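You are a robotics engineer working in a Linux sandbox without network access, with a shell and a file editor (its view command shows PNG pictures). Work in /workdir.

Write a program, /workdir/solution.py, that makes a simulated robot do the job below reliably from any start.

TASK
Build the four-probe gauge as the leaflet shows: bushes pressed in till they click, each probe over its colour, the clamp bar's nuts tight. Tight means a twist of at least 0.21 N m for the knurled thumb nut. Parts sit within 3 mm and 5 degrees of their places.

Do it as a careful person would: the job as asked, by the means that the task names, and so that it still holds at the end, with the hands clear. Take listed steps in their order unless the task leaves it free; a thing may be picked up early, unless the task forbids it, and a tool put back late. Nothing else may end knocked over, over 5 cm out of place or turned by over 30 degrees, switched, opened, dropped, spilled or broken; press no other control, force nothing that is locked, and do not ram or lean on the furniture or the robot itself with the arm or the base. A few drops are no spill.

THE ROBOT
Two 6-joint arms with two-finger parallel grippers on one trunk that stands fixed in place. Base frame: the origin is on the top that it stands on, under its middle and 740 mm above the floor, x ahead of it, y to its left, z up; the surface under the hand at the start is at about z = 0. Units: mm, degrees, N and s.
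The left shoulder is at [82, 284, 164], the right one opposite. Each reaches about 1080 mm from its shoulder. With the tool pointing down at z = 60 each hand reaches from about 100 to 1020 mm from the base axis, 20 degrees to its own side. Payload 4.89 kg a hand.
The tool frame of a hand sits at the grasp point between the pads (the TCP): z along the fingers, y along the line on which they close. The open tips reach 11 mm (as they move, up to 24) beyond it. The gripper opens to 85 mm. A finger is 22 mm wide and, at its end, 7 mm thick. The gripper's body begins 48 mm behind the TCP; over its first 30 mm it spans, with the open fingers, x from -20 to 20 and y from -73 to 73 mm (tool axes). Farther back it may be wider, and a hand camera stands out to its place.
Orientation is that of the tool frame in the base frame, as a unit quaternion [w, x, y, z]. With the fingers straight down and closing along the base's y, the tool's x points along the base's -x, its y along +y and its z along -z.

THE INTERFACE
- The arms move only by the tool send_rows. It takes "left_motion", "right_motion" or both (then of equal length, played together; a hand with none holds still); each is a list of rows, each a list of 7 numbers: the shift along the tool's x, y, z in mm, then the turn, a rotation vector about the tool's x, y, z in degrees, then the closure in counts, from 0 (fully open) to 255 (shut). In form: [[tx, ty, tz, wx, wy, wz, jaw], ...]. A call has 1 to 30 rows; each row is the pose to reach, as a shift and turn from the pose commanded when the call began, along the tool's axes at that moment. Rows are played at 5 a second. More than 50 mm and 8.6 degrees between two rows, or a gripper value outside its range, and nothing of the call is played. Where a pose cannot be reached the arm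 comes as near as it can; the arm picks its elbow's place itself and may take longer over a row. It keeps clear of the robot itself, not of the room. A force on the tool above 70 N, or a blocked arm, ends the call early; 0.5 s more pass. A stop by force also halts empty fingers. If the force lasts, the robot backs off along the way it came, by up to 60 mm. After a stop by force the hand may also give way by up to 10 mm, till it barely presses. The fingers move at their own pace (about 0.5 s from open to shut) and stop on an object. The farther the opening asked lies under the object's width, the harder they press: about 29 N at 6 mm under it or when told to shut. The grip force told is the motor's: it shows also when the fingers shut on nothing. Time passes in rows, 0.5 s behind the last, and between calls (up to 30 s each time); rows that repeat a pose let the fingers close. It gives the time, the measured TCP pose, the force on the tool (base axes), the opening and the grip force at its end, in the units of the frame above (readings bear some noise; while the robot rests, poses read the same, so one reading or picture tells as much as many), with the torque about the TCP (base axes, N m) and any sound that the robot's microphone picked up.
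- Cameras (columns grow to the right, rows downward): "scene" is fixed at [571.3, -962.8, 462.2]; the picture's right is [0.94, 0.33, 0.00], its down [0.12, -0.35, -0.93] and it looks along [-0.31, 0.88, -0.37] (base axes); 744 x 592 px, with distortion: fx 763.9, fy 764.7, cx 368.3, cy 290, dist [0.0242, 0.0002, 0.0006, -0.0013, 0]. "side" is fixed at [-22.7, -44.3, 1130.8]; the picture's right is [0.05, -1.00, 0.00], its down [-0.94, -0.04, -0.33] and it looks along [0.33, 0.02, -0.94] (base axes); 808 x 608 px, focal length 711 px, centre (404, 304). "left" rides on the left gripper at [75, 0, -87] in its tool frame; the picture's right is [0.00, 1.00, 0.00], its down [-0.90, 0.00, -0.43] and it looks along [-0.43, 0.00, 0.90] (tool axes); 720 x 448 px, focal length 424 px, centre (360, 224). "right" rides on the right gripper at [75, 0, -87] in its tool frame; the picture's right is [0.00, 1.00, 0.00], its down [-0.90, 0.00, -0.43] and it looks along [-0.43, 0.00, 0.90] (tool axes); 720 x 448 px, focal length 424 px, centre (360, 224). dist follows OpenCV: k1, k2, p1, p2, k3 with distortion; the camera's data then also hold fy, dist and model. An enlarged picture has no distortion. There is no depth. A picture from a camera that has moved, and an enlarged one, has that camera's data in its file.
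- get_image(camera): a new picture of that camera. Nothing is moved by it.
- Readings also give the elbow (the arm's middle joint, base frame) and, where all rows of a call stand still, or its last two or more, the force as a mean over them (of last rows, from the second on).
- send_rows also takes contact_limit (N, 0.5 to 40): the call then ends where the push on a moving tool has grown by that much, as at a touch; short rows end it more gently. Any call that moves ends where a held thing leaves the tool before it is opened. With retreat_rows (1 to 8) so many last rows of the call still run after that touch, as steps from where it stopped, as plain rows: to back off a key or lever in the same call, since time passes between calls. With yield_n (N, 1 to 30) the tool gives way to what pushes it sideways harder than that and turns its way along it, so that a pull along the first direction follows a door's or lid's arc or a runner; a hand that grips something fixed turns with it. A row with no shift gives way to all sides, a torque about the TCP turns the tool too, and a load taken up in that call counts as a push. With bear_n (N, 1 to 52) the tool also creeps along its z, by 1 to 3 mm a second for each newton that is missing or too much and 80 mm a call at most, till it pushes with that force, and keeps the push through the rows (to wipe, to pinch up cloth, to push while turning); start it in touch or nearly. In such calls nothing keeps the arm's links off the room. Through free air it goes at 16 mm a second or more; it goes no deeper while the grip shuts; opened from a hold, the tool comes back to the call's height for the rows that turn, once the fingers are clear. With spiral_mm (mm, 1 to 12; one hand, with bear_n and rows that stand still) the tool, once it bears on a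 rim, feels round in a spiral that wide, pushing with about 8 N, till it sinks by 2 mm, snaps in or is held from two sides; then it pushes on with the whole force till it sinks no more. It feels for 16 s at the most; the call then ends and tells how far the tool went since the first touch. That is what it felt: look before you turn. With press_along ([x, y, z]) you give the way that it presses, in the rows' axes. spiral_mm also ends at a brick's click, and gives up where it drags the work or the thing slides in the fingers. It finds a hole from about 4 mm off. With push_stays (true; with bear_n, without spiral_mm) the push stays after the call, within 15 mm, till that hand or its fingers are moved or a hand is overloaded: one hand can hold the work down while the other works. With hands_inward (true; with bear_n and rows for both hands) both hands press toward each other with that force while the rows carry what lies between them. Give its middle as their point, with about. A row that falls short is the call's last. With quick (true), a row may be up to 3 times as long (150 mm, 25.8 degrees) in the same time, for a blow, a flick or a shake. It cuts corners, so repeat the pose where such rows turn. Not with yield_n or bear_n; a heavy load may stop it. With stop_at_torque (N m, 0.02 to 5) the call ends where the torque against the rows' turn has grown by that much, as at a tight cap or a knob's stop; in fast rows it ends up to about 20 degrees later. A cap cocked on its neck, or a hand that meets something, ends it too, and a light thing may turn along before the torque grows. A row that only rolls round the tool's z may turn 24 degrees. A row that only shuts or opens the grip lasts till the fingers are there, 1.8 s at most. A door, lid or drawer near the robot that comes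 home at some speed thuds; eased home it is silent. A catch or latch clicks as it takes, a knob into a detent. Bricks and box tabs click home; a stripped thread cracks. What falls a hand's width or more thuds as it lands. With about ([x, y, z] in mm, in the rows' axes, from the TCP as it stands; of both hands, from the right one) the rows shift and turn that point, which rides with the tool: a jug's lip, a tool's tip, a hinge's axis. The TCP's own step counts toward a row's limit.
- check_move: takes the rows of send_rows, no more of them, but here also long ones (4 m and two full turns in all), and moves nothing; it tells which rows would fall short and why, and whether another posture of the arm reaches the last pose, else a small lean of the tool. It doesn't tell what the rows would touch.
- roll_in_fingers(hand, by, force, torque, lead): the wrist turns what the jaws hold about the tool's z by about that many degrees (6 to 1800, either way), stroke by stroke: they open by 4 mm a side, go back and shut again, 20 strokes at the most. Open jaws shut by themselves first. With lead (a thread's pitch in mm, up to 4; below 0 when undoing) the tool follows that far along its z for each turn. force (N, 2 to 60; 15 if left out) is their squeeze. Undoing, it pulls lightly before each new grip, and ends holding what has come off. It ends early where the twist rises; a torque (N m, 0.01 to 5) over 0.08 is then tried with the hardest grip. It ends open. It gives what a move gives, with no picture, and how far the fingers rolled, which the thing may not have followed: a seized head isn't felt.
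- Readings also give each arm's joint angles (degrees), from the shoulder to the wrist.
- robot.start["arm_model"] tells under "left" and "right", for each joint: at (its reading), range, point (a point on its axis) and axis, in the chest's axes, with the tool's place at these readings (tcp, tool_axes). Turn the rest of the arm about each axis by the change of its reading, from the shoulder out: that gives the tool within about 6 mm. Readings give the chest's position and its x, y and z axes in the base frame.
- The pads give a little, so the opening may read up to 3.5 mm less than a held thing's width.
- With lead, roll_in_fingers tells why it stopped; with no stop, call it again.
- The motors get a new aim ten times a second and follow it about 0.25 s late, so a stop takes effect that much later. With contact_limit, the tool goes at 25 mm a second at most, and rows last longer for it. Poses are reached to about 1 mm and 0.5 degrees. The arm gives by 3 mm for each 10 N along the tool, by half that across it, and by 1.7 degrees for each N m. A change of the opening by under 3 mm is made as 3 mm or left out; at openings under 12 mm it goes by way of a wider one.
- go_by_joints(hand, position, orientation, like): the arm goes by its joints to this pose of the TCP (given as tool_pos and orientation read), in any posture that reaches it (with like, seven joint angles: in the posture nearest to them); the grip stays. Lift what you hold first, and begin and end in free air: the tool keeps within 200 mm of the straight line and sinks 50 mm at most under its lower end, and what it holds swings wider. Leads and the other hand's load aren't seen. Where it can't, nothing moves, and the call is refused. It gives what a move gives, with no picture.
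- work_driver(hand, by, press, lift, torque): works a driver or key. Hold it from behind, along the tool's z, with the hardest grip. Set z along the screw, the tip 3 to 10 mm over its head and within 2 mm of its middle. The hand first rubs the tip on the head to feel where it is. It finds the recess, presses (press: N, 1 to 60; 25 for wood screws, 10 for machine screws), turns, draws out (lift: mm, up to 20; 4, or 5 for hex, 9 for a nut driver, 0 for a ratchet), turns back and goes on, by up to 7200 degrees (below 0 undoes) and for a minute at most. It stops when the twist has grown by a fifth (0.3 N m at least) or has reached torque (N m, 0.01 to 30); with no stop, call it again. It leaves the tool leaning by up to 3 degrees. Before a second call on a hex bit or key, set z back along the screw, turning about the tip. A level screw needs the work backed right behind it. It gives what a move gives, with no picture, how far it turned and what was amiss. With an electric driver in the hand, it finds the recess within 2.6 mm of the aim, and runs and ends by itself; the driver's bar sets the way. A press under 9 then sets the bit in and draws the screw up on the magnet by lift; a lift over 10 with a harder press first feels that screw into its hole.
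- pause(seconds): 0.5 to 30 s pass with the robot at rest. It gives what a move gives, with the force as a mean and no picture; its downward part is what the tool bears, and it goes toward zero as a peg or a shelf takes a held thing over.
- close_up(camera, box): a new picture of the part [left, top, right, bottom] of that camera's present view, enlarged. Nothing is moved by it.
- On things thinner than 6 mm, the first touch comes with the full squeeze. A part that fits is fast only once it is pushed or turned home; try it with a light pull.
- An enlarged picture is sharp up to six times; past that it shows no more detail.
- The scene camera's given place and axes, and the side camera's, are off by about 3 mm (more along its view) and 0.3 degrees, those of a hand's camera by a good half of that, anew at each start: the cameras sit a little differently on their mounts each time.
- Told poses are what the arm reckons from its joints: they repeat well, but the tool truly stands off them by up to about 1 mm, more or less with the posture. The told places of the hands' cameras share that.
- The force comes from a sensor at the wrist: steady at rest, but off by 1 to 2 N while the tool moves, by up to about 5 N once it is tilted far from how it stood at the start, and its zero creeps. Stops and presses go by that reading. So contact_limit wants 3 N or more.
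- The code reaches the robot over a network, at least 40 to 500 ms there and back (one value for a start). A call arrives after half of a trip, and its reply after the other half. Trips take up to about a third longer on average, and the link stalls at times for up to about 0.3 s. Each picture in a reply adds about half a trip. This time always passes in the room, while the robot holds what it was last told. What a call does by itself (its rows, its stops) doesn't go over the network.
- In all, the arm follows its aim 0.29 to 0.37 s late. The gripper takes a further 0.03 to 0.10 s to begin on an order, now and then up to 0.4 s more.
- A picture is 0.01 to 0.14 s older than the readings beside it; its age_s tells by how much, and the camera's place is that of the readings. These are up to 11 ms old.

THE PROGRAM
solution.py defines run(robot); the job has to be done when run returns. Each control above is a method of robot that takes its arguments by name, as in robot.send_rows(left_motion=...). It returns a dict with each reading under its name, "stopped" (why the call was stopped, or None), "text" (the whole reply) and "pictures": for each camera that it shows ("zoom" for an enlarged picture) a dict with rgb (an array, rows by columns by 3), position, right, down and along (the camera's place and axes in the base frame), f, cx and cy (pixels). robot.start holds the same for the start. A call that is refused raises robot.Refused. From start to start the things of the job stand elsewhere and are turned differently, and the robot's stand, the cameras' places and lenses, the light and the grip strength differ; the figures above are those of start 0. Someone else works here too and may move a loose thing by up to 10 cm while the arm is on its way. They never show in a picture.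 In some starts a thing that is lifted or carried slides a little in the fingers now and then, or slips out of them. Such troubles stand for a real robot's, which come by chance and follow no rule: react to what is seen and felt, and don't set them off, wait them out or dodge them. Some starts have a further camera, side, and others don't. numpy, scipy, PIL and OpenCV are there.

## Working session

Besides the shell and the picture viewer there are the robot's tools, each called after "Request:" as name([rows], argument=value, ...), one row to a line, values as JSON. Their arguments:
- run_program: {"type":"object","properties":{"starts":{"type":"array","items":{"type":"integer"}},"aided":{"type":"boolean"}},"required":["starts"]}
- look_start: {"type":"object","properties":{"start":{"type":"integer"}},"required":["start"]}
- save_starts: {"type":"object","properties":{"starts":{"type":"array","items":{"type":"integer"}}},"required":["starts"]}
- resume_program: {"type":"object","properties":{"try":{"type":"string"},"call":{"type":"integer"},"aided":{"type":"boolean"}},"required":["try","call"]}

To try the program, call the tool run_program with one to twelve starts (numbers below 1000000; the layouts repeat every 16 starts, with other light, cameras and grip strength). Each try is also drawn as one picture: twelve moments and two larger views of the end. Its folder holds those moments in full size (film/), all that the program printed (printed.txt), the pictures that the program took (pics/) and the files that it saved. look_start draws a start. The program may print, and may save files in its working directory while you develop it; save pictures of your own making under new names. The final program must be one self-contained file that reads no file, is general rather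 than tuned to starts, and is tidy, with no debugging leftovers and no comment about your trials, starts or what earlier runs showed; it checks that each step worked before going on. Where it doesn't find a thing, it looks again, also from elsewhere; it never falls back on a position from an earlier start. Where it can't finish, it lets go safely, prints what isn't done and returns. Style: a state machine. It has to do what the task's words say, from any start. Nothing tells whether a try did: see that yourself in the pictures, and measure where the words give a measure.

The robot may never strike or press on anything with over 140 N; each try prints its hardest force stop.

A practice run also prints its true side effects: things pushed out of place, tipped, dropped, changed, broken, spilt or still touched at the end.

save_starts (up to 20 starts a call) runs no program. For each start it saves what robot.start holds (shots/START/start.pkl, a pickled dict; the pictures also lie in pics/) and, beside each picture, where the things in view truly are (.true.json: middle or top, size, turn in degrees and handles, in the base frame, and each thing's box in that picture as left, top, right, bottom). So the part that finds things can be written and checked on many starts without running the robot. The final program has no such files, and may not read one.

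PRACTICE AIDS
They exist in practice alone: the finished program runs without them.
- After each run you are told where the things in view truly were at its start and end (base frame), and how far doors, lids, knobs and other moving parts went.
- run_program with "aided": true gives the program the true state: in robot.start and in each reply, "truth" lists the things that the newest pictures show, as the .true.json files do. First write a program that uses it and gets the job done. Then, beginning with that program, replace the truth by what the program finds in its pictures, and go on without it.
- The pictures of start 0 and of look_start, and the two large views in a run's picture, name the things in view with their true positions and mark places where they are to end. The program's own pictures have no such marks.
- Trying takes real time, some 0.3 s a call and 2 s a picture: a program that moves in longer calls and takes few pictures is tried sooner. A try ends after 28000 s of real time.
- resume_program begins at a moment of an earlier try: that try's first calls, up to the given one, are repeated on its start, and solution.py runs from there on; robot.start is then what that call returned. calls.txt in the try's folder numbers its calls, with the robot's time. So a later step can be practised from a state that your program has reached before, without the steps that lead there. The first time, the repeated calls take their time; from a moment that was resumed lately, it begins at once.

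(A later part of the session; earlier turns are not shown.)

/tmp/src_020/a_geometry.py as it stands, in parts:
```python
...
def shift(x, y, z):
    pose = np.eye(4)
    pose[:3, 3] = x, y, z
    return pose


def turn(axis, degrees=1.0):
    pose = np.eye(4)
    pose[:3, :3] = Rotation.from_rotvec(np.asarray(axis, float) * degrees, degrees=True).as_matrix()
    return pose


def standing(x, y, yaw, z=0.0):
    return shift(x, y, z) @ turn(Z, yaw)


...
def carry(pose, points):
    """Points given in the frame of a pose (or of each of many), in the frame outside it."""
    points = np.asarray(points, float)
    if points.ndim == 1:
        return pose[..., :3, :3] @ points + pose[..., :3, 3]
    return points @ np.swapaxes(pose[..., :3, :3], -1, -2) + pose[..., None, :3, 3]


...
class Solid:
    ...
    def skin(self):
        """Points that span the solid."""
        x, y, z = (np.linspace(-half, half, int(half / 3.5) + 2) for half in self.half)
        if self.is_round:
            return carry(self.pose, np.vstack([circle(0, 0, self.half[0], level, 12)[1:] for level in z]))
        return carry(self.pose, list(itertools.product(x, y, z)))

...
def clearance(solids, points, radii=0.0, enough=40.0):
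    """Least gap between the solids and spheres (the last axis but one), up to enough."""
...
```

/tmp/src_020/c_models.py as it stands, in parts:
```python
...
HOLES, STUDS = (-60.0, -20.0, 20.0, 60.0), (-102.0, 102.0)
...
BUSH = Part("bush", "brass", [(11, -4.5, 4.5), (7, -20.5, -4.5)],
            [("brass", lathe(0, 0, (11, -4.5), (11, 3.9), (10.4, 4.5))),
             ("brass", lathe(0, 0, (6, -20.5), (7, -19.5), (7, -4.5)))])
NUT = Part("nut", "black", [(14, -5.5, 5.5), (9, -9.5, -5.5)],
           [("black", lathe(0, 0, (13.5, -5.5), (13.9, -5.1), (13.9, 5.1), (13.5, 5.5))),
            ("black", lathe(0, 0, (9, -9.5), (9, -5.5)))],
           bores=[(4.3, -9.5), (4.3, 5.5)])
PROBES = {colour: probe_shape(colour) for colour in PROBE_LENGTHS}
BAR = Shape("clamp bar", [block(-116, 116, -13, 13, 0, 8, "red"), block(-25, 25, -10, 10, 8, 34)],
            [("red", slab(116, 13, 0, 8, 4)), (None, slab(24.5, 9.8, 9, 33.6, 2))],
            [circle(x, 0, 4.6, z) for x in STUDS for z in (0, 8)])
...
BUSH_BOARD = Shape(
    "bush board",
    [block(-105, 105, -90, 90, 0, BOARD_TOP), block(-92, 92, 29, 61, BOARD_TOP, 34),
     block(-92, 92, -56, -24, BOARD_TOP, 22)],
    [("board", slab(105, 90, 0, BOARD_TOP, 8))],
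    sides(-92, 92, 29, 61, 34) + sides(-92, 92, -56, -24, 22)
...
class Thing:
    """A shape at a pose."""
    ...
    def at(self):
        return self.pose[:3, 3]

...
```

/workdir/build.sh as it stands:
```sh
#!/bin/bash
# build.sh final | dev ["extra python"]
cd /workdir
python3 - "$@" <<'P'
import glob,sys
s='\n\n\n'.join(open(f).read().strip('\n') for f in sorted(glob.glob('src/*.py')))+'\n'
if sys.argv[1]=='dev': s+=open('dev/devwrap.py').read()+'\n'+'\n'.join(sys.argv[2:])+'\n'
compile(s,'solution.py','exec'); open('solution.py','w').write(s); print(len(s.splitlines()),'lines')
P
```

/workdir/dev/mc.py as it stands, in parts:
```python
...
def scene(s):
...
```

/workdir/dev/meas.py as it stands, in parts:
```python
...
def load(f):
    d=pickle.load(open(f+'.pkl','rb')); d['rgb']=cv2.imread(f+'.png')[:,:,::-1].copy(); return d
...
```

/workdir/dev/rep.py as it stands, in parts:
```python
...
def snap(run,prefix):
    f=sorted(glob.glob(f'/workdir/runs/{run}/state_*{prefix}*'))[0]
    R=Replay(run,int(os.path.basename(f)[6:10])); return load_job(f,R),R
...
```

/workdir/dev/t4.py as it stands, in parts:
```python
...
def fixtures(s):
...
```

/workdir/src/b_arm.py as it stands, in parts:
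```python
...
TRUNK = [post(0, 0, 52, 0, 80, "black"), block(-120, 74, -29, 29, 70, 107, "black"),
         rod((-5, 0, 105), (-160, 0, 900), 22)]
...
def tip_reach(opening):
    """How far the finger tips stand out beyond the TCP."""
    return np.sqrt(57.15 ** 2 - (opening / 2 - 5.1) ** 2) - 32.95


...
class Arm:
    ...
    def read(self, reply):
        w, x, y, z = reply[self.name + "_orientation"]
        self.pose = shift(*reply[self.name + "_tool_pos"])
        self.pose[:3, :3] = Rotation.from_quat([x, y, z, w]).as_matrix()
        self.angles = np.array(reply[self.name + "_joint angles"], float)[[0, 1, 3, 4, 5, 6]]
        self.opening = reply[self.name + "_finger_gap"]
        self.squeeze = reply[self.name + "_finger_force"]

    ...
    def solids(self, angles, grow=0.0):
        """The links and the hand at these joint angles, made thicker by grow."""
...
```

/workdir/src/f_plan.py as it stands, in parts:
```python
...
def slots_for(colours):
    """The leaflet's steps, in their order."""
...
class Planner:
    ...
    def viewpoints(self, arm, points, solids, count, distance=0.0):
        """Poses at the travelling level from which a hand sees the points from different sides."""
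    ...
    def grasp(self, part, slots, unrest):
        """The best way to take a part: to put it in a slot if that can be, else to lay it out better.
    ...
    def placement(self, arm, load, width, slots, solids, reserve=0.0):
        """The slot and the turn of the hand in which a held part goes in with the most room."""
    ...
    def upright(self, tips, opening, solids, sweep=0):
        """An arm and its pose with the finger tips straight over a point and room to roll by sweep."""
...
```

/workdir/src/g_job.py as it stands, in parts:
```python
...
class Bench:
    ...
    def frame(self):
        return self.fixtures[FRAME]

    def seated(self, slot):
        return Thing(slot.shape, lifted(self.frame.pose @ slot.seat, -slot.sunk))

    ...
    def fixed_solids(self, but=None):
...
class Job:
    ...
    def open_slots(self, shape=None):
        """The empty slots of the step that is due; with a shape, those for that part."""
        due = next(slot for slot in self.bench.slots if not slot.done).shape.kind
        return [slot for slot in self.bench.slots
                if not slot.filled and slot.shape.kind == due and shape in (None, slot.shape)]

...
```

```bash
cd /workdir && cat dev/devwrap.py dev/rep.py dev/mc.py dev/mcf.py dev/mcd.py dev/sub.py dev/lg.sh
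```

```text
# ================= development wrapper =================
import pickle, time, os, sys
np.set_printoptions(precision=2, suppress=True, linewidth=200)
DEV = dict(calls=[], t0=time.time(), states=0, truth=[], fits=0)
LOG = open('log.txt', 'w', buffering=1)
def log(*a): print(f"[{len(DEV['calls'])+DEV.get('base',0):4d} {time.time()-DEV['t0']:5.0f}s]", *a, file=LOG)
def _named():
    d = {n: globals()[n] for n in ('BUSH', 'NUT', 'BAR', 'FRAME', 'BUSH_BOARD', 'BAR_BOARD', 'LEAFLET')}
    d.update({'P' + c: p for c, p in PROBES.items()})
    d.update({n: globals()[n] for n in ('Job', 'Body', 'Bench', 'Planner', 'Arm', 'Slot', 'Thing', 'View', 'Solid', 'State')})
    return d
class _P(pickle.Pickler):
    def persistent_id(self, o):
        if isinstance(o, Rec): return 'robot'
        if isinstance(o, (Shape, type)):
            for n, v in _named().items():
                if v is o: return n
class _U(pickle.Unpickler):
    def persistent_load(self, n): return self.robot if n == 'robot' else _named()[n]
def _vget(self):
    d = dict(self.__dict__); d['maps'] = {}; d['rgb'] = d['rgb'].astype(np.float16); return d
def _vset(self, d): self.__dict__.update(d); self.rgb = self.rgb.astype(np.float32)
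View.__getstate__, View.__setstate__ = _vget, _vset
Solid.colour = None
def load_job(f, robot):
    u = _U(open(f, 'rb')); u.robot = robot; job = u.load(); old = job.bench.slots
    if old:
        for a, b in zip(old, slots_for([s.shape.colour for s in old[4:8]])):
            keep = {k: getattr(a, k) for k in ('filled', 'done', 'setbacks', 'sunk', 'tried', 'jammed') if hasattr(a, k)}
            a.__dict__.update(b.__dict__); a.__dict__.update(keep)
    for k, v in vars(Job(robot)).items(): job.__dict__.setdefault(k, v)
    return job
class Rec:
    def __init__(self, robot): self.r, self.start, self.Refused = robot, robot.start, robot.Refused
    def __getattr__(self, name):
        def f(**kw):
            r = getattr(self.r, name)(**kw)
            keep = {k: v for k, v in r.items() if k != 'pictures'}
            keep['pictures'] = {c: dict(p, rgb=cv2.imencode('.png', np.ascontiguousarray(p['rgb']))[1]) for c, p in (r.get('pictures') or {}).items()}
            DEV['calls'].append(name)
            with open('calls.pkl', 'ab') as o: pickle.dump((name, kw, keep), o)
            if r.get('truth') and r.get('pictures'): DEV['truth'] = r['truth']
            if name not in ('get_image', 'close_up'):
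                h = kw.get('hand') or ('left' if 'left_motion' in kw else 'right')
                o = {k: v for k, v in kw.items() if not k.endswith('motion')}
                if o or r['stopped'] or r.get('heard') or VERBOSE:
                    log('   ', name, h, o, r[h + '_tool_pos'], 'F', r[h + '_wrist_force'], 'gap', r[h + '_finger_gap'], r[h + '_finger_force'], 'STOP ' + r['stopped'][:150] if r['stopped'] else '', 'HEARD ' + str(r.get('heard')) if r.get('heard') else '')
                if name == 'roll_in_fingers': log('       rolled', r.get('fingers rolled'), r.get('strokes'))
            for k in r:
                if 'leant' in k and k not in DEV: DEV[k] = 1; log('!!!', k)
            return r
        return f
VERBOSE = False
NAMES = {'bush': 'brass guide bush', 'nut': 'knurled thumb nut', 'clamp bar': 'red clamp bar', 'frame': 'gauge frame', 'bar board': 'clamp bar board'}
def vs_truth(th):
    sh = th.shape; c = carry(th.pose, (sh.skin.min(0) + sh.skin.max(0)) / 2); name = NAMES.get(sh.name, sh.name.replace('probe', 'gauge probe'))
    t = min([t for t in DEV['truth'] if t['name'] == name], key=lambda t: np.linalg.norm(c - t['centre']), default=None)
    s = f"{sh.name} {th.at.round(1)} tilt {angle_between(th.axis, Z):.0f}"
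    return s + (f" (err {(c - t['centre']).round(1)} true tilt {t['tilt']})" if t else '')
def _wrap(owner, name, after):
    f = getattr(owner, name)
    def g(*a, **k):
        t = time.time(); r = f(*a, **k); after(a, r, time.time() - t); return r
    setattr(owner, name, g)
_fit = fit
def fit(thing, views, solids, doubt, *a, **k):
    p = thing.pose; r = _fit(thing, views, solids, doubt, *a, **k)
    DEV['last'] = (thing, r)
    if sys._getframe(1).f_code.co_name in ('refit', 'pick', 'depth_in', 'calibrate'):
        log('      fit', sys._getframe(1).f_code.co_name, f'q {r:.2f} moved', (thing.at - p[:3, 3]).round(1), f'{gap_between(p, thing.pose)[1]:.1f}deg', vs_truth(thing))
    if sys._getframe(1).f_code.co_name == 'measure_load': DEV.setdefault('loadq', []).append(round(float(r), 2))
    return r
_fp = fit_part
def fit_part(*a):
    r = _fp(*a)
    if r[1] and r[0] > 0.25: log(f'      part {r[0]:.2f}', vs_truth(r[1]))
    return r
def _g(a, r, t):
    log(f'      grasp {t:.1f}s', r and f"{r.arm.name} cost {r.cost:.1f} direct {r.direct} w {r.width:.1f} open {r.opening:.1f} tilt {angle_between(r.pose[:3,2],-Z):.0f} lean {angle_between(r.load.axis,-Z):.0f} camside {r.load.axis[0]<0} at {r.load.at} tcp {r.pose[:3,3]}")
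_wrap(Planner, 'grasp', _g)
def _m(a, r, t):
    L = a[1].load; log('      load', L.at, 'axis', L.axis, f'lean {angle_between(L.axis,-Z):.1f}', DEV.pop('loadq', ''), vs_truth(L.moved(a[1].pose)))
_wrap(Job, 'measure_load', _m)
def _state(name):
    f = getattr(Job, name)
    def g(self):
        n = len(DEV['calls']) + DEV.get('base', 0)
        log('STATE', name, self.slot and self.slot.name)
        if name not in ('choose',) and not DEV.get('replay'):
            with open(f'state_{n:04d}_{name}.pkl', 'wb') as o: _P(o).dump(self)
        try: r = f(self)
        except Trouble as e: log('TROUBLE', e); raise
        except Exception:
            import traceback; log('CRASH', traceback.format_exc()); raise
        if name == 'calibrate': log('mounts', [a.mount[:3, 3] for a in self.body.arms], [s.name for s in self.bench.slots[4:8]])
        if STOP and STOP(self, name, r): return None
        return r
    setattr(Job, name, g)
MISHAPS = []   # (kind, fixture or None, x, y, lowest z, yaw, tool pitch): let go there, unbeknown to the job
_insert = Job.insert
def _mishap(self):
    arm = self.holder()
    m = next((m for m in MISHAPS if m[0] == arm.load.shape.kind), None)
    if m:
        MISHAPS.remove(m); _, fx, x, y, z, yaw, pitch = m; body = self.body; solids = self.bench.solids()
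        base = self.bench.fixtures[fx].pose if fx else np.eye(4)
        for k in range(600):
            extra = (0, 180)[k] if k < 2 else body.chance.uniform(0, 360); dx, dy = body.chance.normal(size=2) * k / 4
            pose = base @ shift(x + dx, y + dy, 0) @ turn(Z, yaw + extra) @ FINGERS_DOWN @ turn(Y, pitch)
            pose = shift(*(pose[:3, 3] - carry(pose, arm.load.at)) * (1, 1, 0)) @ pose
            pose = lifted(pose, z - min(carry(pose, arm.load.skin)[:, 2].min(), carry(pose, finger_points(arm.opening))[:, 2].min()))
            if body.access(arm, pose[None], arm.opening + 14, solids, arm.load)[0] > 0 and clearance(solids, carry(pose, arm.load.skin)) > 3 and 170 < pose[0, 3] < 500 and abs(pose[1, 3]) < 430:
                jaw = arm.jaw; body.travel(arm, pose, solids); body.set_jaw(arm, arm.opening + 14); body.rise(arm); body.set_jaw(arm, jaw)
                log('MISHAP', m[0], m[2:], extra, pose[:3, 3]); break
        else: log('MISHAP not reachable', m)
    return _insert(self)
Job.insert = _mishap
for _s in State: _state(_s.name.lower())
STOP = RESUME = None
def run(robot):
    rec = Rec(robot)
    if RESUME: rec.start = pickle.load(open(os.path.dirname(RESUME) + '/start.pkl', 'rb'))
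    pickle.dump({k: v for k, v in rec.start.items()}, open('start.pkl', 'wb'))
    try:
        if RESUME:
            job = load_job(RESUME, rec); n, name = os.path.basename(RESUME)[6:-4].split('_', 1); DEV['base'] = int(n)
            job.run(State[name.upper()])
        else:
            job = Job(rec); job.run()
    except Exception as e:
        import traceback; log('CRASH', traceback.format_exc()); print('CRASH', repr(e)[:200]); raise SystemExit(1)
    print(f"calls {len(DEV['calls'])}, setbacks {job.setbacks}, real {time.time()-DEV['t0']:.0f}s")
"""offline access to recorded runs: job,R=snap(run,prefix)"""
import glob,sys,os,time,pickle
_cwd=os.getcwd(); os.makedirs('/tmp/rep',exist_ok=True)
for f in sorted(glob.glob('/workdir/src/*.py')): exec(compile(open(f).read(),f,'exec'))
exec(compile(open('/workdir/dev/devwrap.py').read().replace("open('log.txt', 'w', buffering=1)","sys.stdout"),'devwrap','exec'))
DEV['replay']=True
_lib=open('/workdir/dev/lib.py').read(); exec('def draw'+_lib.split('def draw')[1])
def grid(ims,cols,scale=1):
    ims=[cv2.resize(i,None,fx=scale,fy=scale,interpolation=cv2.INTER_AREA) for i in ims]
    H=max(i.shape[0] for i in ims);W=max(i.shape[1] for i in ims); M=np.zeros((-(-len(ims)//cols)*H,cols*W,3),np.uint8)
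    for k,i in enumerate(ims): M[k//cols*H:k//cols*H+i.shape[0],k%cols*W:k%cols*W+i.shape[1]]=i
    return M
def calls(run):
    out=[]; f=open(f'/workdir/runs/{run}/calls.pkl','rb')
    try:
        while 1: out.append(pickle.load(f))
    except EOFError: return out
class Diverged(Exception): pass
class Replay(Rec):
    class Refused(Exception): pass
    def __init__(s,run,n):
        s.start=pickle.load(open(f'/workdir/runs/{run}/start.pkl','rb')); s.calls=calls(run); s.n=n
        first=int(os.path.basename(sorted(glob.glob(f'/workdir/runs/{run}/state_*'))[0])[6:10]); s.n-=first
        for c in s.calls[:s.n]:
            if c[2].get('truth') and c[2]['pictures']: DEV['truth']=c[2]['truth']
    def __getattr__(s,name):
        def f(**kw):
            if s.n>=len(s.calls) or s.calls[s.n][0]!=name: raise Diverged(name)
            r=dict(s.calls[s.n][2]); s.n+=1
            r['pictures']={c:dict(p,rgb=cv2.imdecode(p['rgb'],1)) for c,p in r['pictures'].items()}
            if r.get('truth') and r['pictures']: DEV['truth']=r['truth']
            return r
        return f
def snap(run,prefix):
    f=sorted(glob.glob(f'/workdir/runs/{run}/state_*{prefix}*'))[0]
    R=Replay(run,int(os.path.basename(f)[6:10])); return load_job(f,R),R
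def recorded_views(job,R,until):
    """the views that were taken between the snapshot and call number `until` (count from the snapshot)"""
    views=[]
    for name,kw,r in R.calls[R.n:R.n+until]:
        if name in('get_image','close_up'):
            arm=next(a for a in job.body.arms if a.name==kw['camera']); o=job.body.other(arm); p=list(r['pictures'].values())[0]
            c=arm.pose@arm.mount
            views.append(View(dict(p,rgb=cv2.imdecode(p['rgb'],1)),arm,[s.moved(arm.pose) for s in hand_blinds(arm.opening)]+arm.solids(arm.angles)[:3]+o.solids(o.angles)+TRUNK,(c[2,3]-20)/max(-c[2,2],.6)))
            if r.get('truth'): DEV['truth']=r['truth']
        else:
            for a in job.body.arms: a.read(r)
    return views
"""Monte Carlo: parts put down at random near their homes; is there a grasp? usage: mc.py n start..."""
import sys; ARGS=sys.argv[1:]; sys.argv=sys.argv[:1]
exec(open('/workdir/dev/t7.py').read().split('for s in map')[0])
def scene(s):
    views,truth,arms,things=fixtures(s); job=Job(Fake(pickle.load(open(f'shots/{s}/start.pkl','rb')))); b=job.bench
    for a in job.body.arms: a.pose=a.commanded=job.body.parking(a); a.angles=a.solve(a.pose)
    b.fixtures={t.shape:t for t in things if t.shape is not BAR and t.at[0]<1000}; b.slots=slots_for(list(PROBES))
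    for t in b.fixtures.values(): t.pose[2,3]=0
    things[1].pose[2,3]=20
    f=f'/tmp/parts{s}.pkl'; names={'bush':BUSH,'nut':NUT,**{p.name:p for p in PROBES.values()}}
    if not os.path.exists(f):
        pickle.dump([(p.shape.name,p.pose) for p in find_parts(list(PROBES.values())+[BUSH]*4+[NUT]*2,views,solids_of(things))],open(f,'wb'))
    b.loose=[things[1]]+[Thing(names[n],p) for n,p in pickle.load(open(f,'rb'))]
    return job
def sample(job,part,rng,home):
    b=job.bench; solids=b.solids(part); sh=part.shape
    for _ in range(200):
        xy=home[:2]+rng.uniform(30,100)*heading(rng.uniform(0,360))[:2]
        tilt={'bush':rng.choice([75.5,75.5,75.5,180]),'probe':np.degrees(np.arccos(5/(-sh.tip-15))) if sh.kind=='probe' else 0,'nut':rng.choice([0,180])}[sh.kind]
        pose=pointing((*xy,0),heading(rng.uniform(0,360),tilt)); pose=lifted(pose,-carry(pose,sh.skin)[:,2].min())
        ground=max([0]+[z for z in (8,12,22,34) if clearance(b.fixed_solids(),np.array([[*xy,z-1.]]))<0 and clearance(b.fixed_solids(),np.array([[*xy,z+1.]]))>0])
        pose=lifted(pose,ground+0.05)
        for r in np.arange(0,14,1.):
            P=np.array([shift(*r*heading(a))@pose for a in range(0,360,20)]); g=clearance(solids,carry(P,sh.skin))
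            if g.max()>-0.01:
                p=P[g.argmax()]; under=carry(p,sh.skin); under=under[under[:,2]<ground+1.5]
                if all(clearance(solids+[TABLE],u[None])<1.6 for u in under): return p
                break
def cases(job,n,rng):
    b=job.bench
    for slot in b.slots:
        part=next((p for p in b.loose if p.shape is slot.shape),None)
        if part and part.shape is not BAR:
            home=part.at.copy()
            for k in range(n):
                pose=sample(job,part,rng,home)
                if pose is None: continue
                part.pose=pose; yield part,slot
        if part: b.loose.remove(part)
        slot.filled=slot.done=True; slot.sunk=slot.travel
if ARGS and ARGS[0].isdigit():
  for s in map(int,ARGS[1:]):
    job=scene(s); rng=np.random.default_rng(s); out={}
    for part,slot in cases(job,int(ARGS[0]),rng):
        g=job.planner.grasp(part,[slot],0); out.setdefault(part.shape.kind,[]).append(g.cost if g else np.inf)
        if not g:
            with open('/tmp/mc_fail.pkl','ab') as o: pickle.dump((s,job.bench.slots.index(slot),part.pose),o)
    print(s,{k:f'{np.isinf(v).sum()}+{(np.array(v)>14).sum()-np.isinf(v).sum()}/{len(v)}' for k,v in out.items()},flush=True)
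import sys; A=sys.argv[1:]; sys.argv=sys.argv[:1]
exec(open('/workdir/dev/mc.py').read())
def fails():
    f=open('/tmp/mc_fail.pkl','rb'); out=[]
    try:
        while 1: out.append(pickle.load(f))
    except EOFError: pass
    for s,k,pose in out:
        job=scene(s); b=job.bench
        for i,slot in enumerate(b.slots):
            part=next((p for p in b.loose if p.shape is slot.shape),None)
            if i==k: part.pose=pose; yield s,job,part,slot; break
            if part: b.loose.remove(part)
            slot.filled=slot.done=True; slot.sunk=slot.travel
def plan_view(job,part,extra=()):
    S=2.0; im=np.full((300,300,3),255,np.uint8); c=part.at[:2]
    px=lambda P:((P[:,:2]-c)*S*(1,-1)+150).astype(np.int32)
    for so in sorted(job.bench.solids(part),key=lambda so:so.skin()[:,2].max() if so.half.max()<200 else -1):
        if so.half.max()>300: continue
        P=so.skin(); h=P[:,2].max(); g=int(np.clip(235-2.2*h,30,255))
        H=cv2.convexHull(px(P)); cv2.fillConvexPoly(im,H,(g,g,g)); cv2.polylines(im,[H],True,(90,90,90))
    for so in part.solids: cv2.fillConvexPoly(im,cv2.convexHull(px(so.skin())),(0,140,220))
    for P,col in extra: cv2.polylines(im,[cv2.convexHull(px(P))],True,col)
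    return im
if not A:
    ims=[]
    for s,job,part,slot in fails():
        im=plan_view(job,part); cv2.putText(im,f'{s} {part.shape.kind} {part.at.round()}',(3,14),0,0.42,(0,0,255)); ims.append(im)
    cv2.imwrite('/tmp/a.png',grid(ims,6,0.85))
import sys; B=sys.argv[1:]; sys.argv=[sys.argv[0],'x']
exec(open('/workdir/dev/mcf.py').read())
import collections
C=collections.Counter()
_ff=fit_fingers
def fit_fingers(*a):
    r=_ff(*a); C['ff']+=1; C['ff ok']+=r is not None; return r
for n in ('placement','lay_out'):
    def w(f,n):
        def g(*a):
            r=f(*a); C[n]+=1; C[n+' ok']+=r is not None; return r
        return g
    setattr(Planner,n,w(getattr(Planner,n),n))
for s,job,part,slot in fails():
    C.clear(); t0=time.time(); g=job.planner.grasp(part,[slot],0)
    print(s,part.shape.kind,part.at.round(),f'{angle_between(part.axis,Z):.0f}',{k:v for k,v in C.items() if v},f'{time.time()-t0:.0f}s',g and f'cost {g.cost:.1f} {g.arm.name} w {g.width:.0f} tilt {angle_between(g.pose[:3,2],-Z):.0f}',flush=True)
def sub(f,*pairs):
    f='/workdir/src/'+f if '/' not in f else f
    s=open(f).read()
    for a,b in zip(pairs[::2],pairs[1::2]):
        assert s.count(a)==1,(f,s.count(a),a)
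        s=s.replace(a,b)
    open(f,'w').write(s)
#!/bin/bash
# lg.sh run from to
grep -v "STATE choose" /workdir/runs/$1/log.txt | sed 's/: the force on the tool changed.*HEARD/ HEARD/;s/: the force on the tool changed.*//' | cut -c1-200 | awk -v a=$2 -v b=$3 -F'[][]' '{split($2,x," "); if (x[1]>=a && x[1]<=b) print}'
```

```bash
cd /workdir && export OMP_NUM_THREADS=1 OPENBLAS_NUM_THREADS=1 && ./build.sh final && ls runs/020_start4 | head -150 | tr '\n' ' ' && cat > /tmp/c1.py <<'E'
exec(open('/workdir/dev/rep.py').read())
job,R=snap('020_start4','0643_pick')
print(job.part.shape.name, job.part.at, [ (s.name,s.filled,s.done) for s in job.bench.slots])
t=time.time()
g=job.planner.grasp(job.part,job.open_slots(job.part.shape),0)
print(time.time()-t)
for slot in job.bench.slots[-2:]:
    print(job.bench.seated(slot).at)
    try:
        arm,pose=job.planner.upright(job.bench.seated(slot).at-3.2*Z,40,job.bench.solids(slot),60); print(arm.name,pose[:3,3],pose[:3,0])
    except Trouble as e: print(e)
E
python3 /tmp/c1.py
```

```text
2033 lines
calls.pkl calls.txt film film.png log.txt pics printed.txt solution.py start.pkl state_0000_withdraw.pkl state_0002_survey.pkl state_0028_calibrate.pkl state_0047_recover.pkl state_0047_survey.pkl state_0073_calibrate.pkl state_0090_recover.pkl state_0090_survey.pkl state_0115_calibrate.pkl state_0133_examine.pkl state_0133_list_parts.pkl state_0139_pick.pkl state_0148_lay_out.pkl state_0154_examine.pkl state_0160_pick.pkl state_0168_insert.pkl state_0186_confirm.pkl state_0188_press.pkl state_0193_examine.pkl state_0199_pick.pkl state_0207_insert.pkl state_0218_confirm.pkl state_0220_press.pkl state_0225_examine.pkl state_0231_pick.pkl state_0237_recover.pkl state_0238_survey.pkl state_0263_examine.pkl state_0263_list_parts.pkl state_0270_pick.pkl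 state_0279_lay_out.pkl state_0285_examine.pkl state_0291_pick.pkl state_0300_insert.pkl state_0317_confirm.pkl state_0319_press.pkl state_0324_examine.pkl state_0330_pick.pkl state_0338_insert.pkl state_0357_confirm.pkl state_0359_press.pkl state_0364_examine.pkl state_0370_pick.pkl state_0378_insert.pkl state_0405_confirm.pkl state_0407_examine.pkl state_0413_pick.pkl state_0421_insert.pkl state_0447_confirm.pkl state_0449_examine.pkl state_0455_pick.pkl state_0464_insert.pkl state_0480_confirm.pkl state_0482_examine.pkl state_0488_pick.pkl state_0496_lay_out.pkl state_0502_examine.pkl state_0508_pick.pkl state_0516_insert.pkl state_0538_confirm.pkl state_0540_inspect.pkl state_0545_examine.pkl state_0551_pick.pkl state_0560_insert.pkl state_0572_confirm.pkl state_0574_examine.pkl state_0580_pick.pkl state_0589_insert.pkl state_0605_confirm.pkl state_0607_tighten.pkl state_0614_examine.pkl state_0620_pick.pkl state_0629_lay_out.pkl state_0635_examine.pkl state_0643_pick.pkl state_0651_lay_out.pkl state_0657_examine.pkl state_0663_pick.pkl state_0671_lay_out.pkl state_0677_recover.pkl state_0677_survey.pkl state_0702_examine.pkl state_0702_list_parts.pkl state_0709_pick.pkl state_0717_lay_out.pkl state_0723_recover.pkl state_0723_survey.pkl state_0748_examine.pkl state_0748_list_parts.pkl state_0755_pick.pkl state_0764_lay_out.pkl state_0770_recover.pkl state_0770_survey.pkl state_0795_examine.pkl state_0795_list_parts.pkl state_0802_pick.pkl state_0810_lay_out.pkl state_0816_recover.pkl state_0816_survey.pkl state_0841_examine.pkl state_0841_list_parts.pkl state_0848_pick.pkl state_0856_lay_out.pkl state_0862_recover.pkl state_0862_survey.pkl state_0887_examine.pkl state_0887_list_parts.pkl state_0894_pick.pkl state_0902_lay_out.pkl state_0908_recover.pkl state_0908_survey.pkl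 state_0933_examine.pkl state_0933_list_parts.pkl state_0940_pick.pkl state_0948_lay_out.pkl state_0954_recover.pkl state_0954_survey.pkl state_0979_examine.pkl state_0979_list_parts.pkl state_0986_pick.pkl state_0995_lay_out.pkl state_1001_recover.pkl state_1001_survey.pkl state_1026_examine.pkl state_1026_list_parts.pkl state_1033_pick.pkl state_1041_lay_out.pkl state_1047_recover.pkl state_1047_survey.pkl state_1072_examine.pkl state_1072_list_parts.pkl state_1079_pick.pkl state_1088_lay_out.pkl state_1094_finish.pkl nut [470.13 343.04   9.93] [('bush at -60 mm', True, True), ('bush at -20 mm', True, True), ('bush at +20 mm', True, True), ('bush at +60 mm', True, True), ('blue probe at -60 mm', True, True), ('green probe at -20 mm', True, True), ('yellow probe at +20 mm', True, True), ('red probe at +60 mm', True, True), ('clamp bar at +0 mm', True, True), ('nut at -102 mm', True, True), ('nut at +102 mm', False, False)]
[   0     1s]       grasp 1.2s left cost 0.1 direct True w 28.0 open 41.0 tilt 0 lean 2 camside False at [-0.   0.  16.5] tcp [470.13 343.04  26.43]
1.2432615756988525
[ 305.3  -129.67  129.42]
left [ 305.3  -129.67  148.44] [-1.  0. -0.]
[122.23 -39.66 136.92]
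left [122.23 -39.66 155.94] [-1.  0. -0.]
```

```bash
cd /workdir && cat dev/t7.py; ls shots | tr '\n' ' '; python3 - <<'E'
import json,glob
for s in list(range(16))+list(range(1001,1013)):
    fs=glob.glob(f'shots/{s}/**/*.true.json',recursive=True)
    seen={}
    for f in fs:
        d=json.load(open(f))
        for t in (d if isinstance(d,list) else d.get('things',d)):
            seen[t['name']]=t
    fr=seen.get('gauge frame')
    print(s, fr and (fr.get('centre'), fr.get('turn')))
E
```

```text
__name__='x'
exec(open('/workdir/dev/t4.py').read())
class Fake:
    def __init__(s,st): s.start=st
for s in map(int,sys.argv[1:]):
    views,truth,arms,things=fixtures(s); job=Job(Fake(pickle.load(open(f'shots/{s}/start.pkl','rb')))); b=job.bench
    for a in job.body.arms: a.pose=a.commanded=job.body.parking(a); a.angles=a.solve(a.pose)
    b.fixtures={t.shape:t for t in things if t.shape is not BAR}; b.slots=slots_for(list(PROBES))
    for t in b.fixtures.values(): t.pose[2,3]=0
    things[1].pose[2,3]=20
    b.loose=[things[1]]+find_parts(list(PROBES.values())+[BUSH]*4+[NUT]*2,views,solids_of(things))
    for a in job.body.arms:
        print(s,a.name,len(job.planner.viewpoints(a,carry(b.frame.pose,[(0,0,60)]),b.solids(),4,270)),end=' ')
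    print()
    for slot in b.slots:
        part=next((p for p in b.loose if p.shape is slot.shape),None)
        if part:
            t0=time.time(); g=job.planner.grasp(part,[slot],0)
            print(f'   {part.shape.name:12s} {part.at.round()} tilt {angle_between(part.axis,Z):3.0f} {time.time()-t0:.1f}s',g and f"{g.arm.name} cost {g.cost:.1f} direct {g.direct} w {g.width:.0f} open {g.opening:.0f} tilt {angle_between(g.pose[:3,2],-Z):.0f} lean {angle_between(g.load.axis,-Z):.0f} cam {g.load.axis[0]<0} {g.load.at}")
            b.loose.remove(part)
        slot.filled=slot.done=True
        if slot.shape is BUSH: slot.seat[2,3]=76.5
0 1 10 1001 1002 1003 1004 1005 1006 1007 1008 1009 1010 1011 1012 11 12 13 14 15 2 3 4 5 6 7 8 9 0 ([336.0, -85.0, 67.0], None)
1 ([293.0, -88.0, 67.0], None)
2 ([253.0, -75.0, 67.0], None)
3 ([314.0, -46.0, 67.0], None)
4 ([214.0, -84.0, 67.0], None)
5 ([271.0, -85.0, 67.0], None)
6 ([363.0, -42.0, 67.0], None)
7 ([326.0, -85.0, 67.0], None)
8 ([347.0, -24.0, 67.0], None)
9 ([276.0, -29.0, 67.0], None)
10 ([264.0, -2.0, 67.0], None)
11 ([313.0, -71.0, 67.0], None)
12 ([258.0, -31.0, 67.0], None)
13 ([305.0, -53.0, 67.0], None)
14 ([277.0, -75.0, 67.0], None)
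15 ([283.0, -142.0, 67.0], None)
1001 ([276.0, -29.0, 67.0], None)
1002 ([264.0, -2.0, 67.0], None)
1003 ([313.0, -71.0, 67.0], None)
1004 ([258.0, -31.0, 67.0], None)
1005 ([305.0, -53.0, 67.0], None)
1006 ([277.0, -75.0, 67.0], None)
1007 ([283.0, -142.0, 67.0], None)
1008 ([336.0, -85.0, 67.0], None)
1009 ([293.0, -88.0, 67.0], None)
1010 ([253.0, -75.0, 67.0], None)
1011 ([314.0, -46.0, 67.0], None)
1012 ([214.0, -84.0, 67.0], None)
```

```bash
cd /workdir && export OMP_NUM_THREADS=1 OPENBLAS_NUM_THREADS=1 && cat dev/t4.py && cat > /tmp/c2.py <<'E'
import sys; sys.argv=sys.argv[:1]
exec(open('/workdir/dev/mc.py').read())
for s in range(16):
    job=scene(s); b=job.bench
    print(s,' | '.join(f"{sh.name} {t.at[:2].round()} {np.degrees(np.arctan2(t.pose[1,0],t.pose[0,0])):.0f}" for sh,t in b.fixtures.items()), len(b.loose),flush=True)
E
time python3 /tmp/c2.py
```

```text
exec(open('/workdir/dev/lib.py').read())
def fixtures(s):
    views,truth,arms=survey_views(s); f=f'/tmp/fix{s}.pkl'
    shapes=(FRAME,BAR,BUSH_BOARD,BAR_BOARD,LEAFLET)
    if os.path.exists(f):
        P,M=pickle.load(open(f,'rb')); things=[Thing(a,b) for a,b in zip(shapes,P)]
        for h in M: arms[h].mount=M[h]
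    else:
        things=[]
        for shape in shapes:
            th=find_fixture(shape,views,solids_of(things))
            if th is None: print('NOT FOUND',shape.name); th=Thing(shape,shift(2000,0,0))
            things.append(th)
        for a in arms.values():
            things[0].pose[2,3]=0
            fit(things[0],[v for v in views if v.arm is a],[],(5,5,.1,0,0,3),(6,3,1.5,1),0.35,(2,2,2.5,.2,.2,.2))
        for th in things: fit(th,views,solids_of(t for t in things if t is not th),ON_TABLE,(3,1.5),0.5)
        pickle.dump(([t.pose for t in things],{h:a.mount for h,a in arms.items()}),open(f,'wb'))
    return views,truth,arms,things
if __name__=='__main__':
  for s in map(int,sys.argv[1:]):
    views,truth,arms,things=fixtures(s); fx=solids_of(things); out=f'{s:2d} {read_patches(things[0],views,fx)} '; t0=time.time()
    log=[]; f0=globals().setdefault('_fp',fit_part)
    def fit_part(*a): r=f0(*a); log.append(r); return r
    parts=find_parts(list(PROBES.values())+[BUSH]*4+[NUT]*2,views,fx)
    last=None
    for q,th in log:
        if th is None: continue
        d,a=report(th,truth); d=np.linalg.norm(d); bad=(d>5 or abs(a)>12)
        if th.shape is not last: out+=f'|{th.shape.colour[:3]}'; last=th.shape
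        if th in parts: out+=f' {q:.2f}'+(f'!({d:.0f},{a:.0f})' if bad else '')
        elif q>0.3 or not bad: out+=f' [{q:.2f}{"" if bad else "*"}]'
    print(out.replace("'",''),'' if len(parts)==10 else 'MISSING',f'{time.time()-t0:.0f}s',flush=True)
    cv2.imwrite(f'v/s{s}.png',grid([draw(v,parts,fx)[::-1,::-1] for v in views[0:2]+views[4:6]+views[6:8]+views[10:12]],2,1))
0 frame [336. -85.] -78 | bush board [318. 180.] -90 | bar board [ 310. -375.] -92 | leaflet [ 548. -125.] -83 11
1 frame [293. -90.] 68 | bush board [317. 177.] -90 | bar board [ 317. -391.] -99 | leaflet [573. -65.] -86 11
2 frame [254. -74.] -82 | bush board [319. 180.] -90 | bar board [ 321. -375.] -87 | leaflet [559. -72.] -95 11
3 frame [313. -45.] 161 | bush board [290. 189.] -88 | bar board [ 319. -389.] -102 | leaflet [573. -70.] -93 11
4 frame [215. -85.] 154 | bush board [269. 182.] -90 | bar board [ 261. -402.] -93 | leaflet [ 507. -104.] -96 11
5 frame [270. -84.] 8 | bush board [271. 183.] -90 | bar board [ 261. -326.] -93 | leaflet [527. -73.] -88 11
6 frame [362. -40.] -94 | bush board [365. 232.] -90 | bar board [ 369. -312.] -90 | leaflet [604.  23.] -85 10
7 frame [325. -85.] 65 | bush board [318. 179.] -90 | bar board [ 316. -363.] -90 | leaflet [ 555. -185.] -85 11
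8 frame [348. -24.] -177 | bush board [368. 231.] -90 | bar board [ 359. -306.] -89 | leaflet [609. -72.] -94 10
9 frame [276. -31.] 162 | bush board [317. 178.] -90 | bar board [ 307. -356.] -88 | leaflet [568. -90.] -88 11
10 frame [265.  -4.] 3 | bush board [313. 181.] -85 | bar board [ 318. -358.] -84 | leaflet [ 576. -106.] -94 11
11 frame [311. -70.] -90 | bush board [317. 180.] -90 | bar board [ 294. -389.] -85 | leaflet [540. -92.] -88 11
12 frame [257. -30.] -90 | bush board [267. 231.] -90 | bar board [ 270. -314.] -92 | leaflet [529. -65.] -90 11
13 frame [306. -52.] 171 | bush board [311. 176.] -89 | bar board [ 325. -356.] -85 | leaflet [586.  -2.] -90 11
14 frame [276. -74.] 14 | bush board [316. 181.] -90 | bar board [ 313. -363.] -96 | leaflet [ 564. -140.] -96 11
15 frame [ 283. -143.] -179 | bush board [318. 179.] -90 | bar board [ 309. -358.] -99 | leaflet [ 562. -147.] -86 11
real	0m41.410s
user	0m40.719s
sys	0m0.728s
```

```bash
cd /workdir && export OMP_NUM_THREADS=1 OPENBLAS_NUM_THREADS=1 && cat > dev/mcframe.py <<'E'
"""Monte Carlo over frame poses: is each step feasible? usage: mcframe.py seed n"""
import sys; A=sys.argv[1:]; sys.argv=sys.argv[:1]
exec(open('/workdir/dev/mc.py').read())
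rng=np.random.default_rng(int(A[0])); import copy
S={s:scene(s) for s in range(16)}
def held(shape,lean,depth=5):
    w=2*shape.sections[0][0]
    return Thing(shape,shift(0,0,tip_reach(w)-depth)@turn(Y,180+lean)),w
for n in range(int(A[1])):
    while 1:
        s=rng.integers(16); job=S[s]; b=job.bench; b.slots=slots_for(list(rng.permutation(list(PROBES))))
        off=b.fixtures[BUSH_BOARD].at[:2]-(317,180)
        b.frame.pose=standing(300+off[0]+rng.uniform(-75,55),-70+off[1]+rng.uniform(-80,70),rng.uniform(0,360))
        if clearance(b.fixed_solids(b.frame)+TRUNK,b.frame.skin)>12: break
    bad=[]; P=job.planner
    for arm in job.body.arms:
        for side in (-15,15):
            if len(P.viewpoints(arm,carry(b.frame.pose,[(x,side,30) for x in HOLES]),b.solids(),2,290))<2: bad.append(f'cal {arm.name}')
    for slot in b.slots:
        sh=slot.shape; solids=b.fixed_solids()
        if sh is BAR:
            loads=[(Thing(BAR,shift(0,0,tip_reach(50)+16)@turn(Y,180)@turn(Z,90)),50)]
        else: loads=[held(sh,l) for l in ((0,) if sh is NUT else (0,45,-45))]
        ok=[[P.placement(arm,l,w,[slot],solids,0.7) is not None for l,w in loads] for arm in job.body.arms]
        if not np.any(ok): bad.append(f'place {slot.name}')
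        elif sh.kind in('probe','bush') and not np.array(ok)[:,1:].any(): bad.append(f'(aslant {slot.name})')
        elif not np.any(ok[0 if sh.kind in ('probe','bush') else 1]): bad.append(f'(other arm {slot.name})')
        slot.filled=True
        try:
            if sh is BUSH: P.upright(carry(b.frame.pose@slot.seat,(sh.top-slot.travel)*Z),0,b.solids(slot))
            if sh is NUT: P.upright(b.seated(slot).at-3.2*Z,40,b.solids(slot),60)
        except Trouble: bad.append(f'upright {slot.name}')
        if not any(len(P.viewpoints(arm,b.seated(slot).skin[::3],b.solids(slot),2))==2 for arm in job.body.arms): bad.append(f'look {slot.name}')
        slot.done=True; slot.sunk=slot.travel
    print(s,b.frame.at[:2].round(),f'{np.degrees(np.arctan2(b.frame.pose[1,0],b.frame.pose[0,0])):.0f}','studs',carry(b.frame.pose,[(x,0,0) for x in STUDS])[:,:2].round().tolist(),bad,flush=True)
E
(timeout 500 python3 dev/mcframe.py 1 80 > /tmp/mf1.txt 2>&1 & timeout 500 python3 dev/mcframe.py 2 80 > /tmp/mf2.txt 2>&1; wait); cat /tmp/mf1.txt /tmp/mf2.txt | wc -l; cat /tmp/mf1.txt /tmp/mf2.txt | grep -v "\[\]$"
```

```text
160
12 [192. -41.] 122 studs [[246.0, -127.0], [138.0, 45.0]] ['(other arm nut at +102 mm)']
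```

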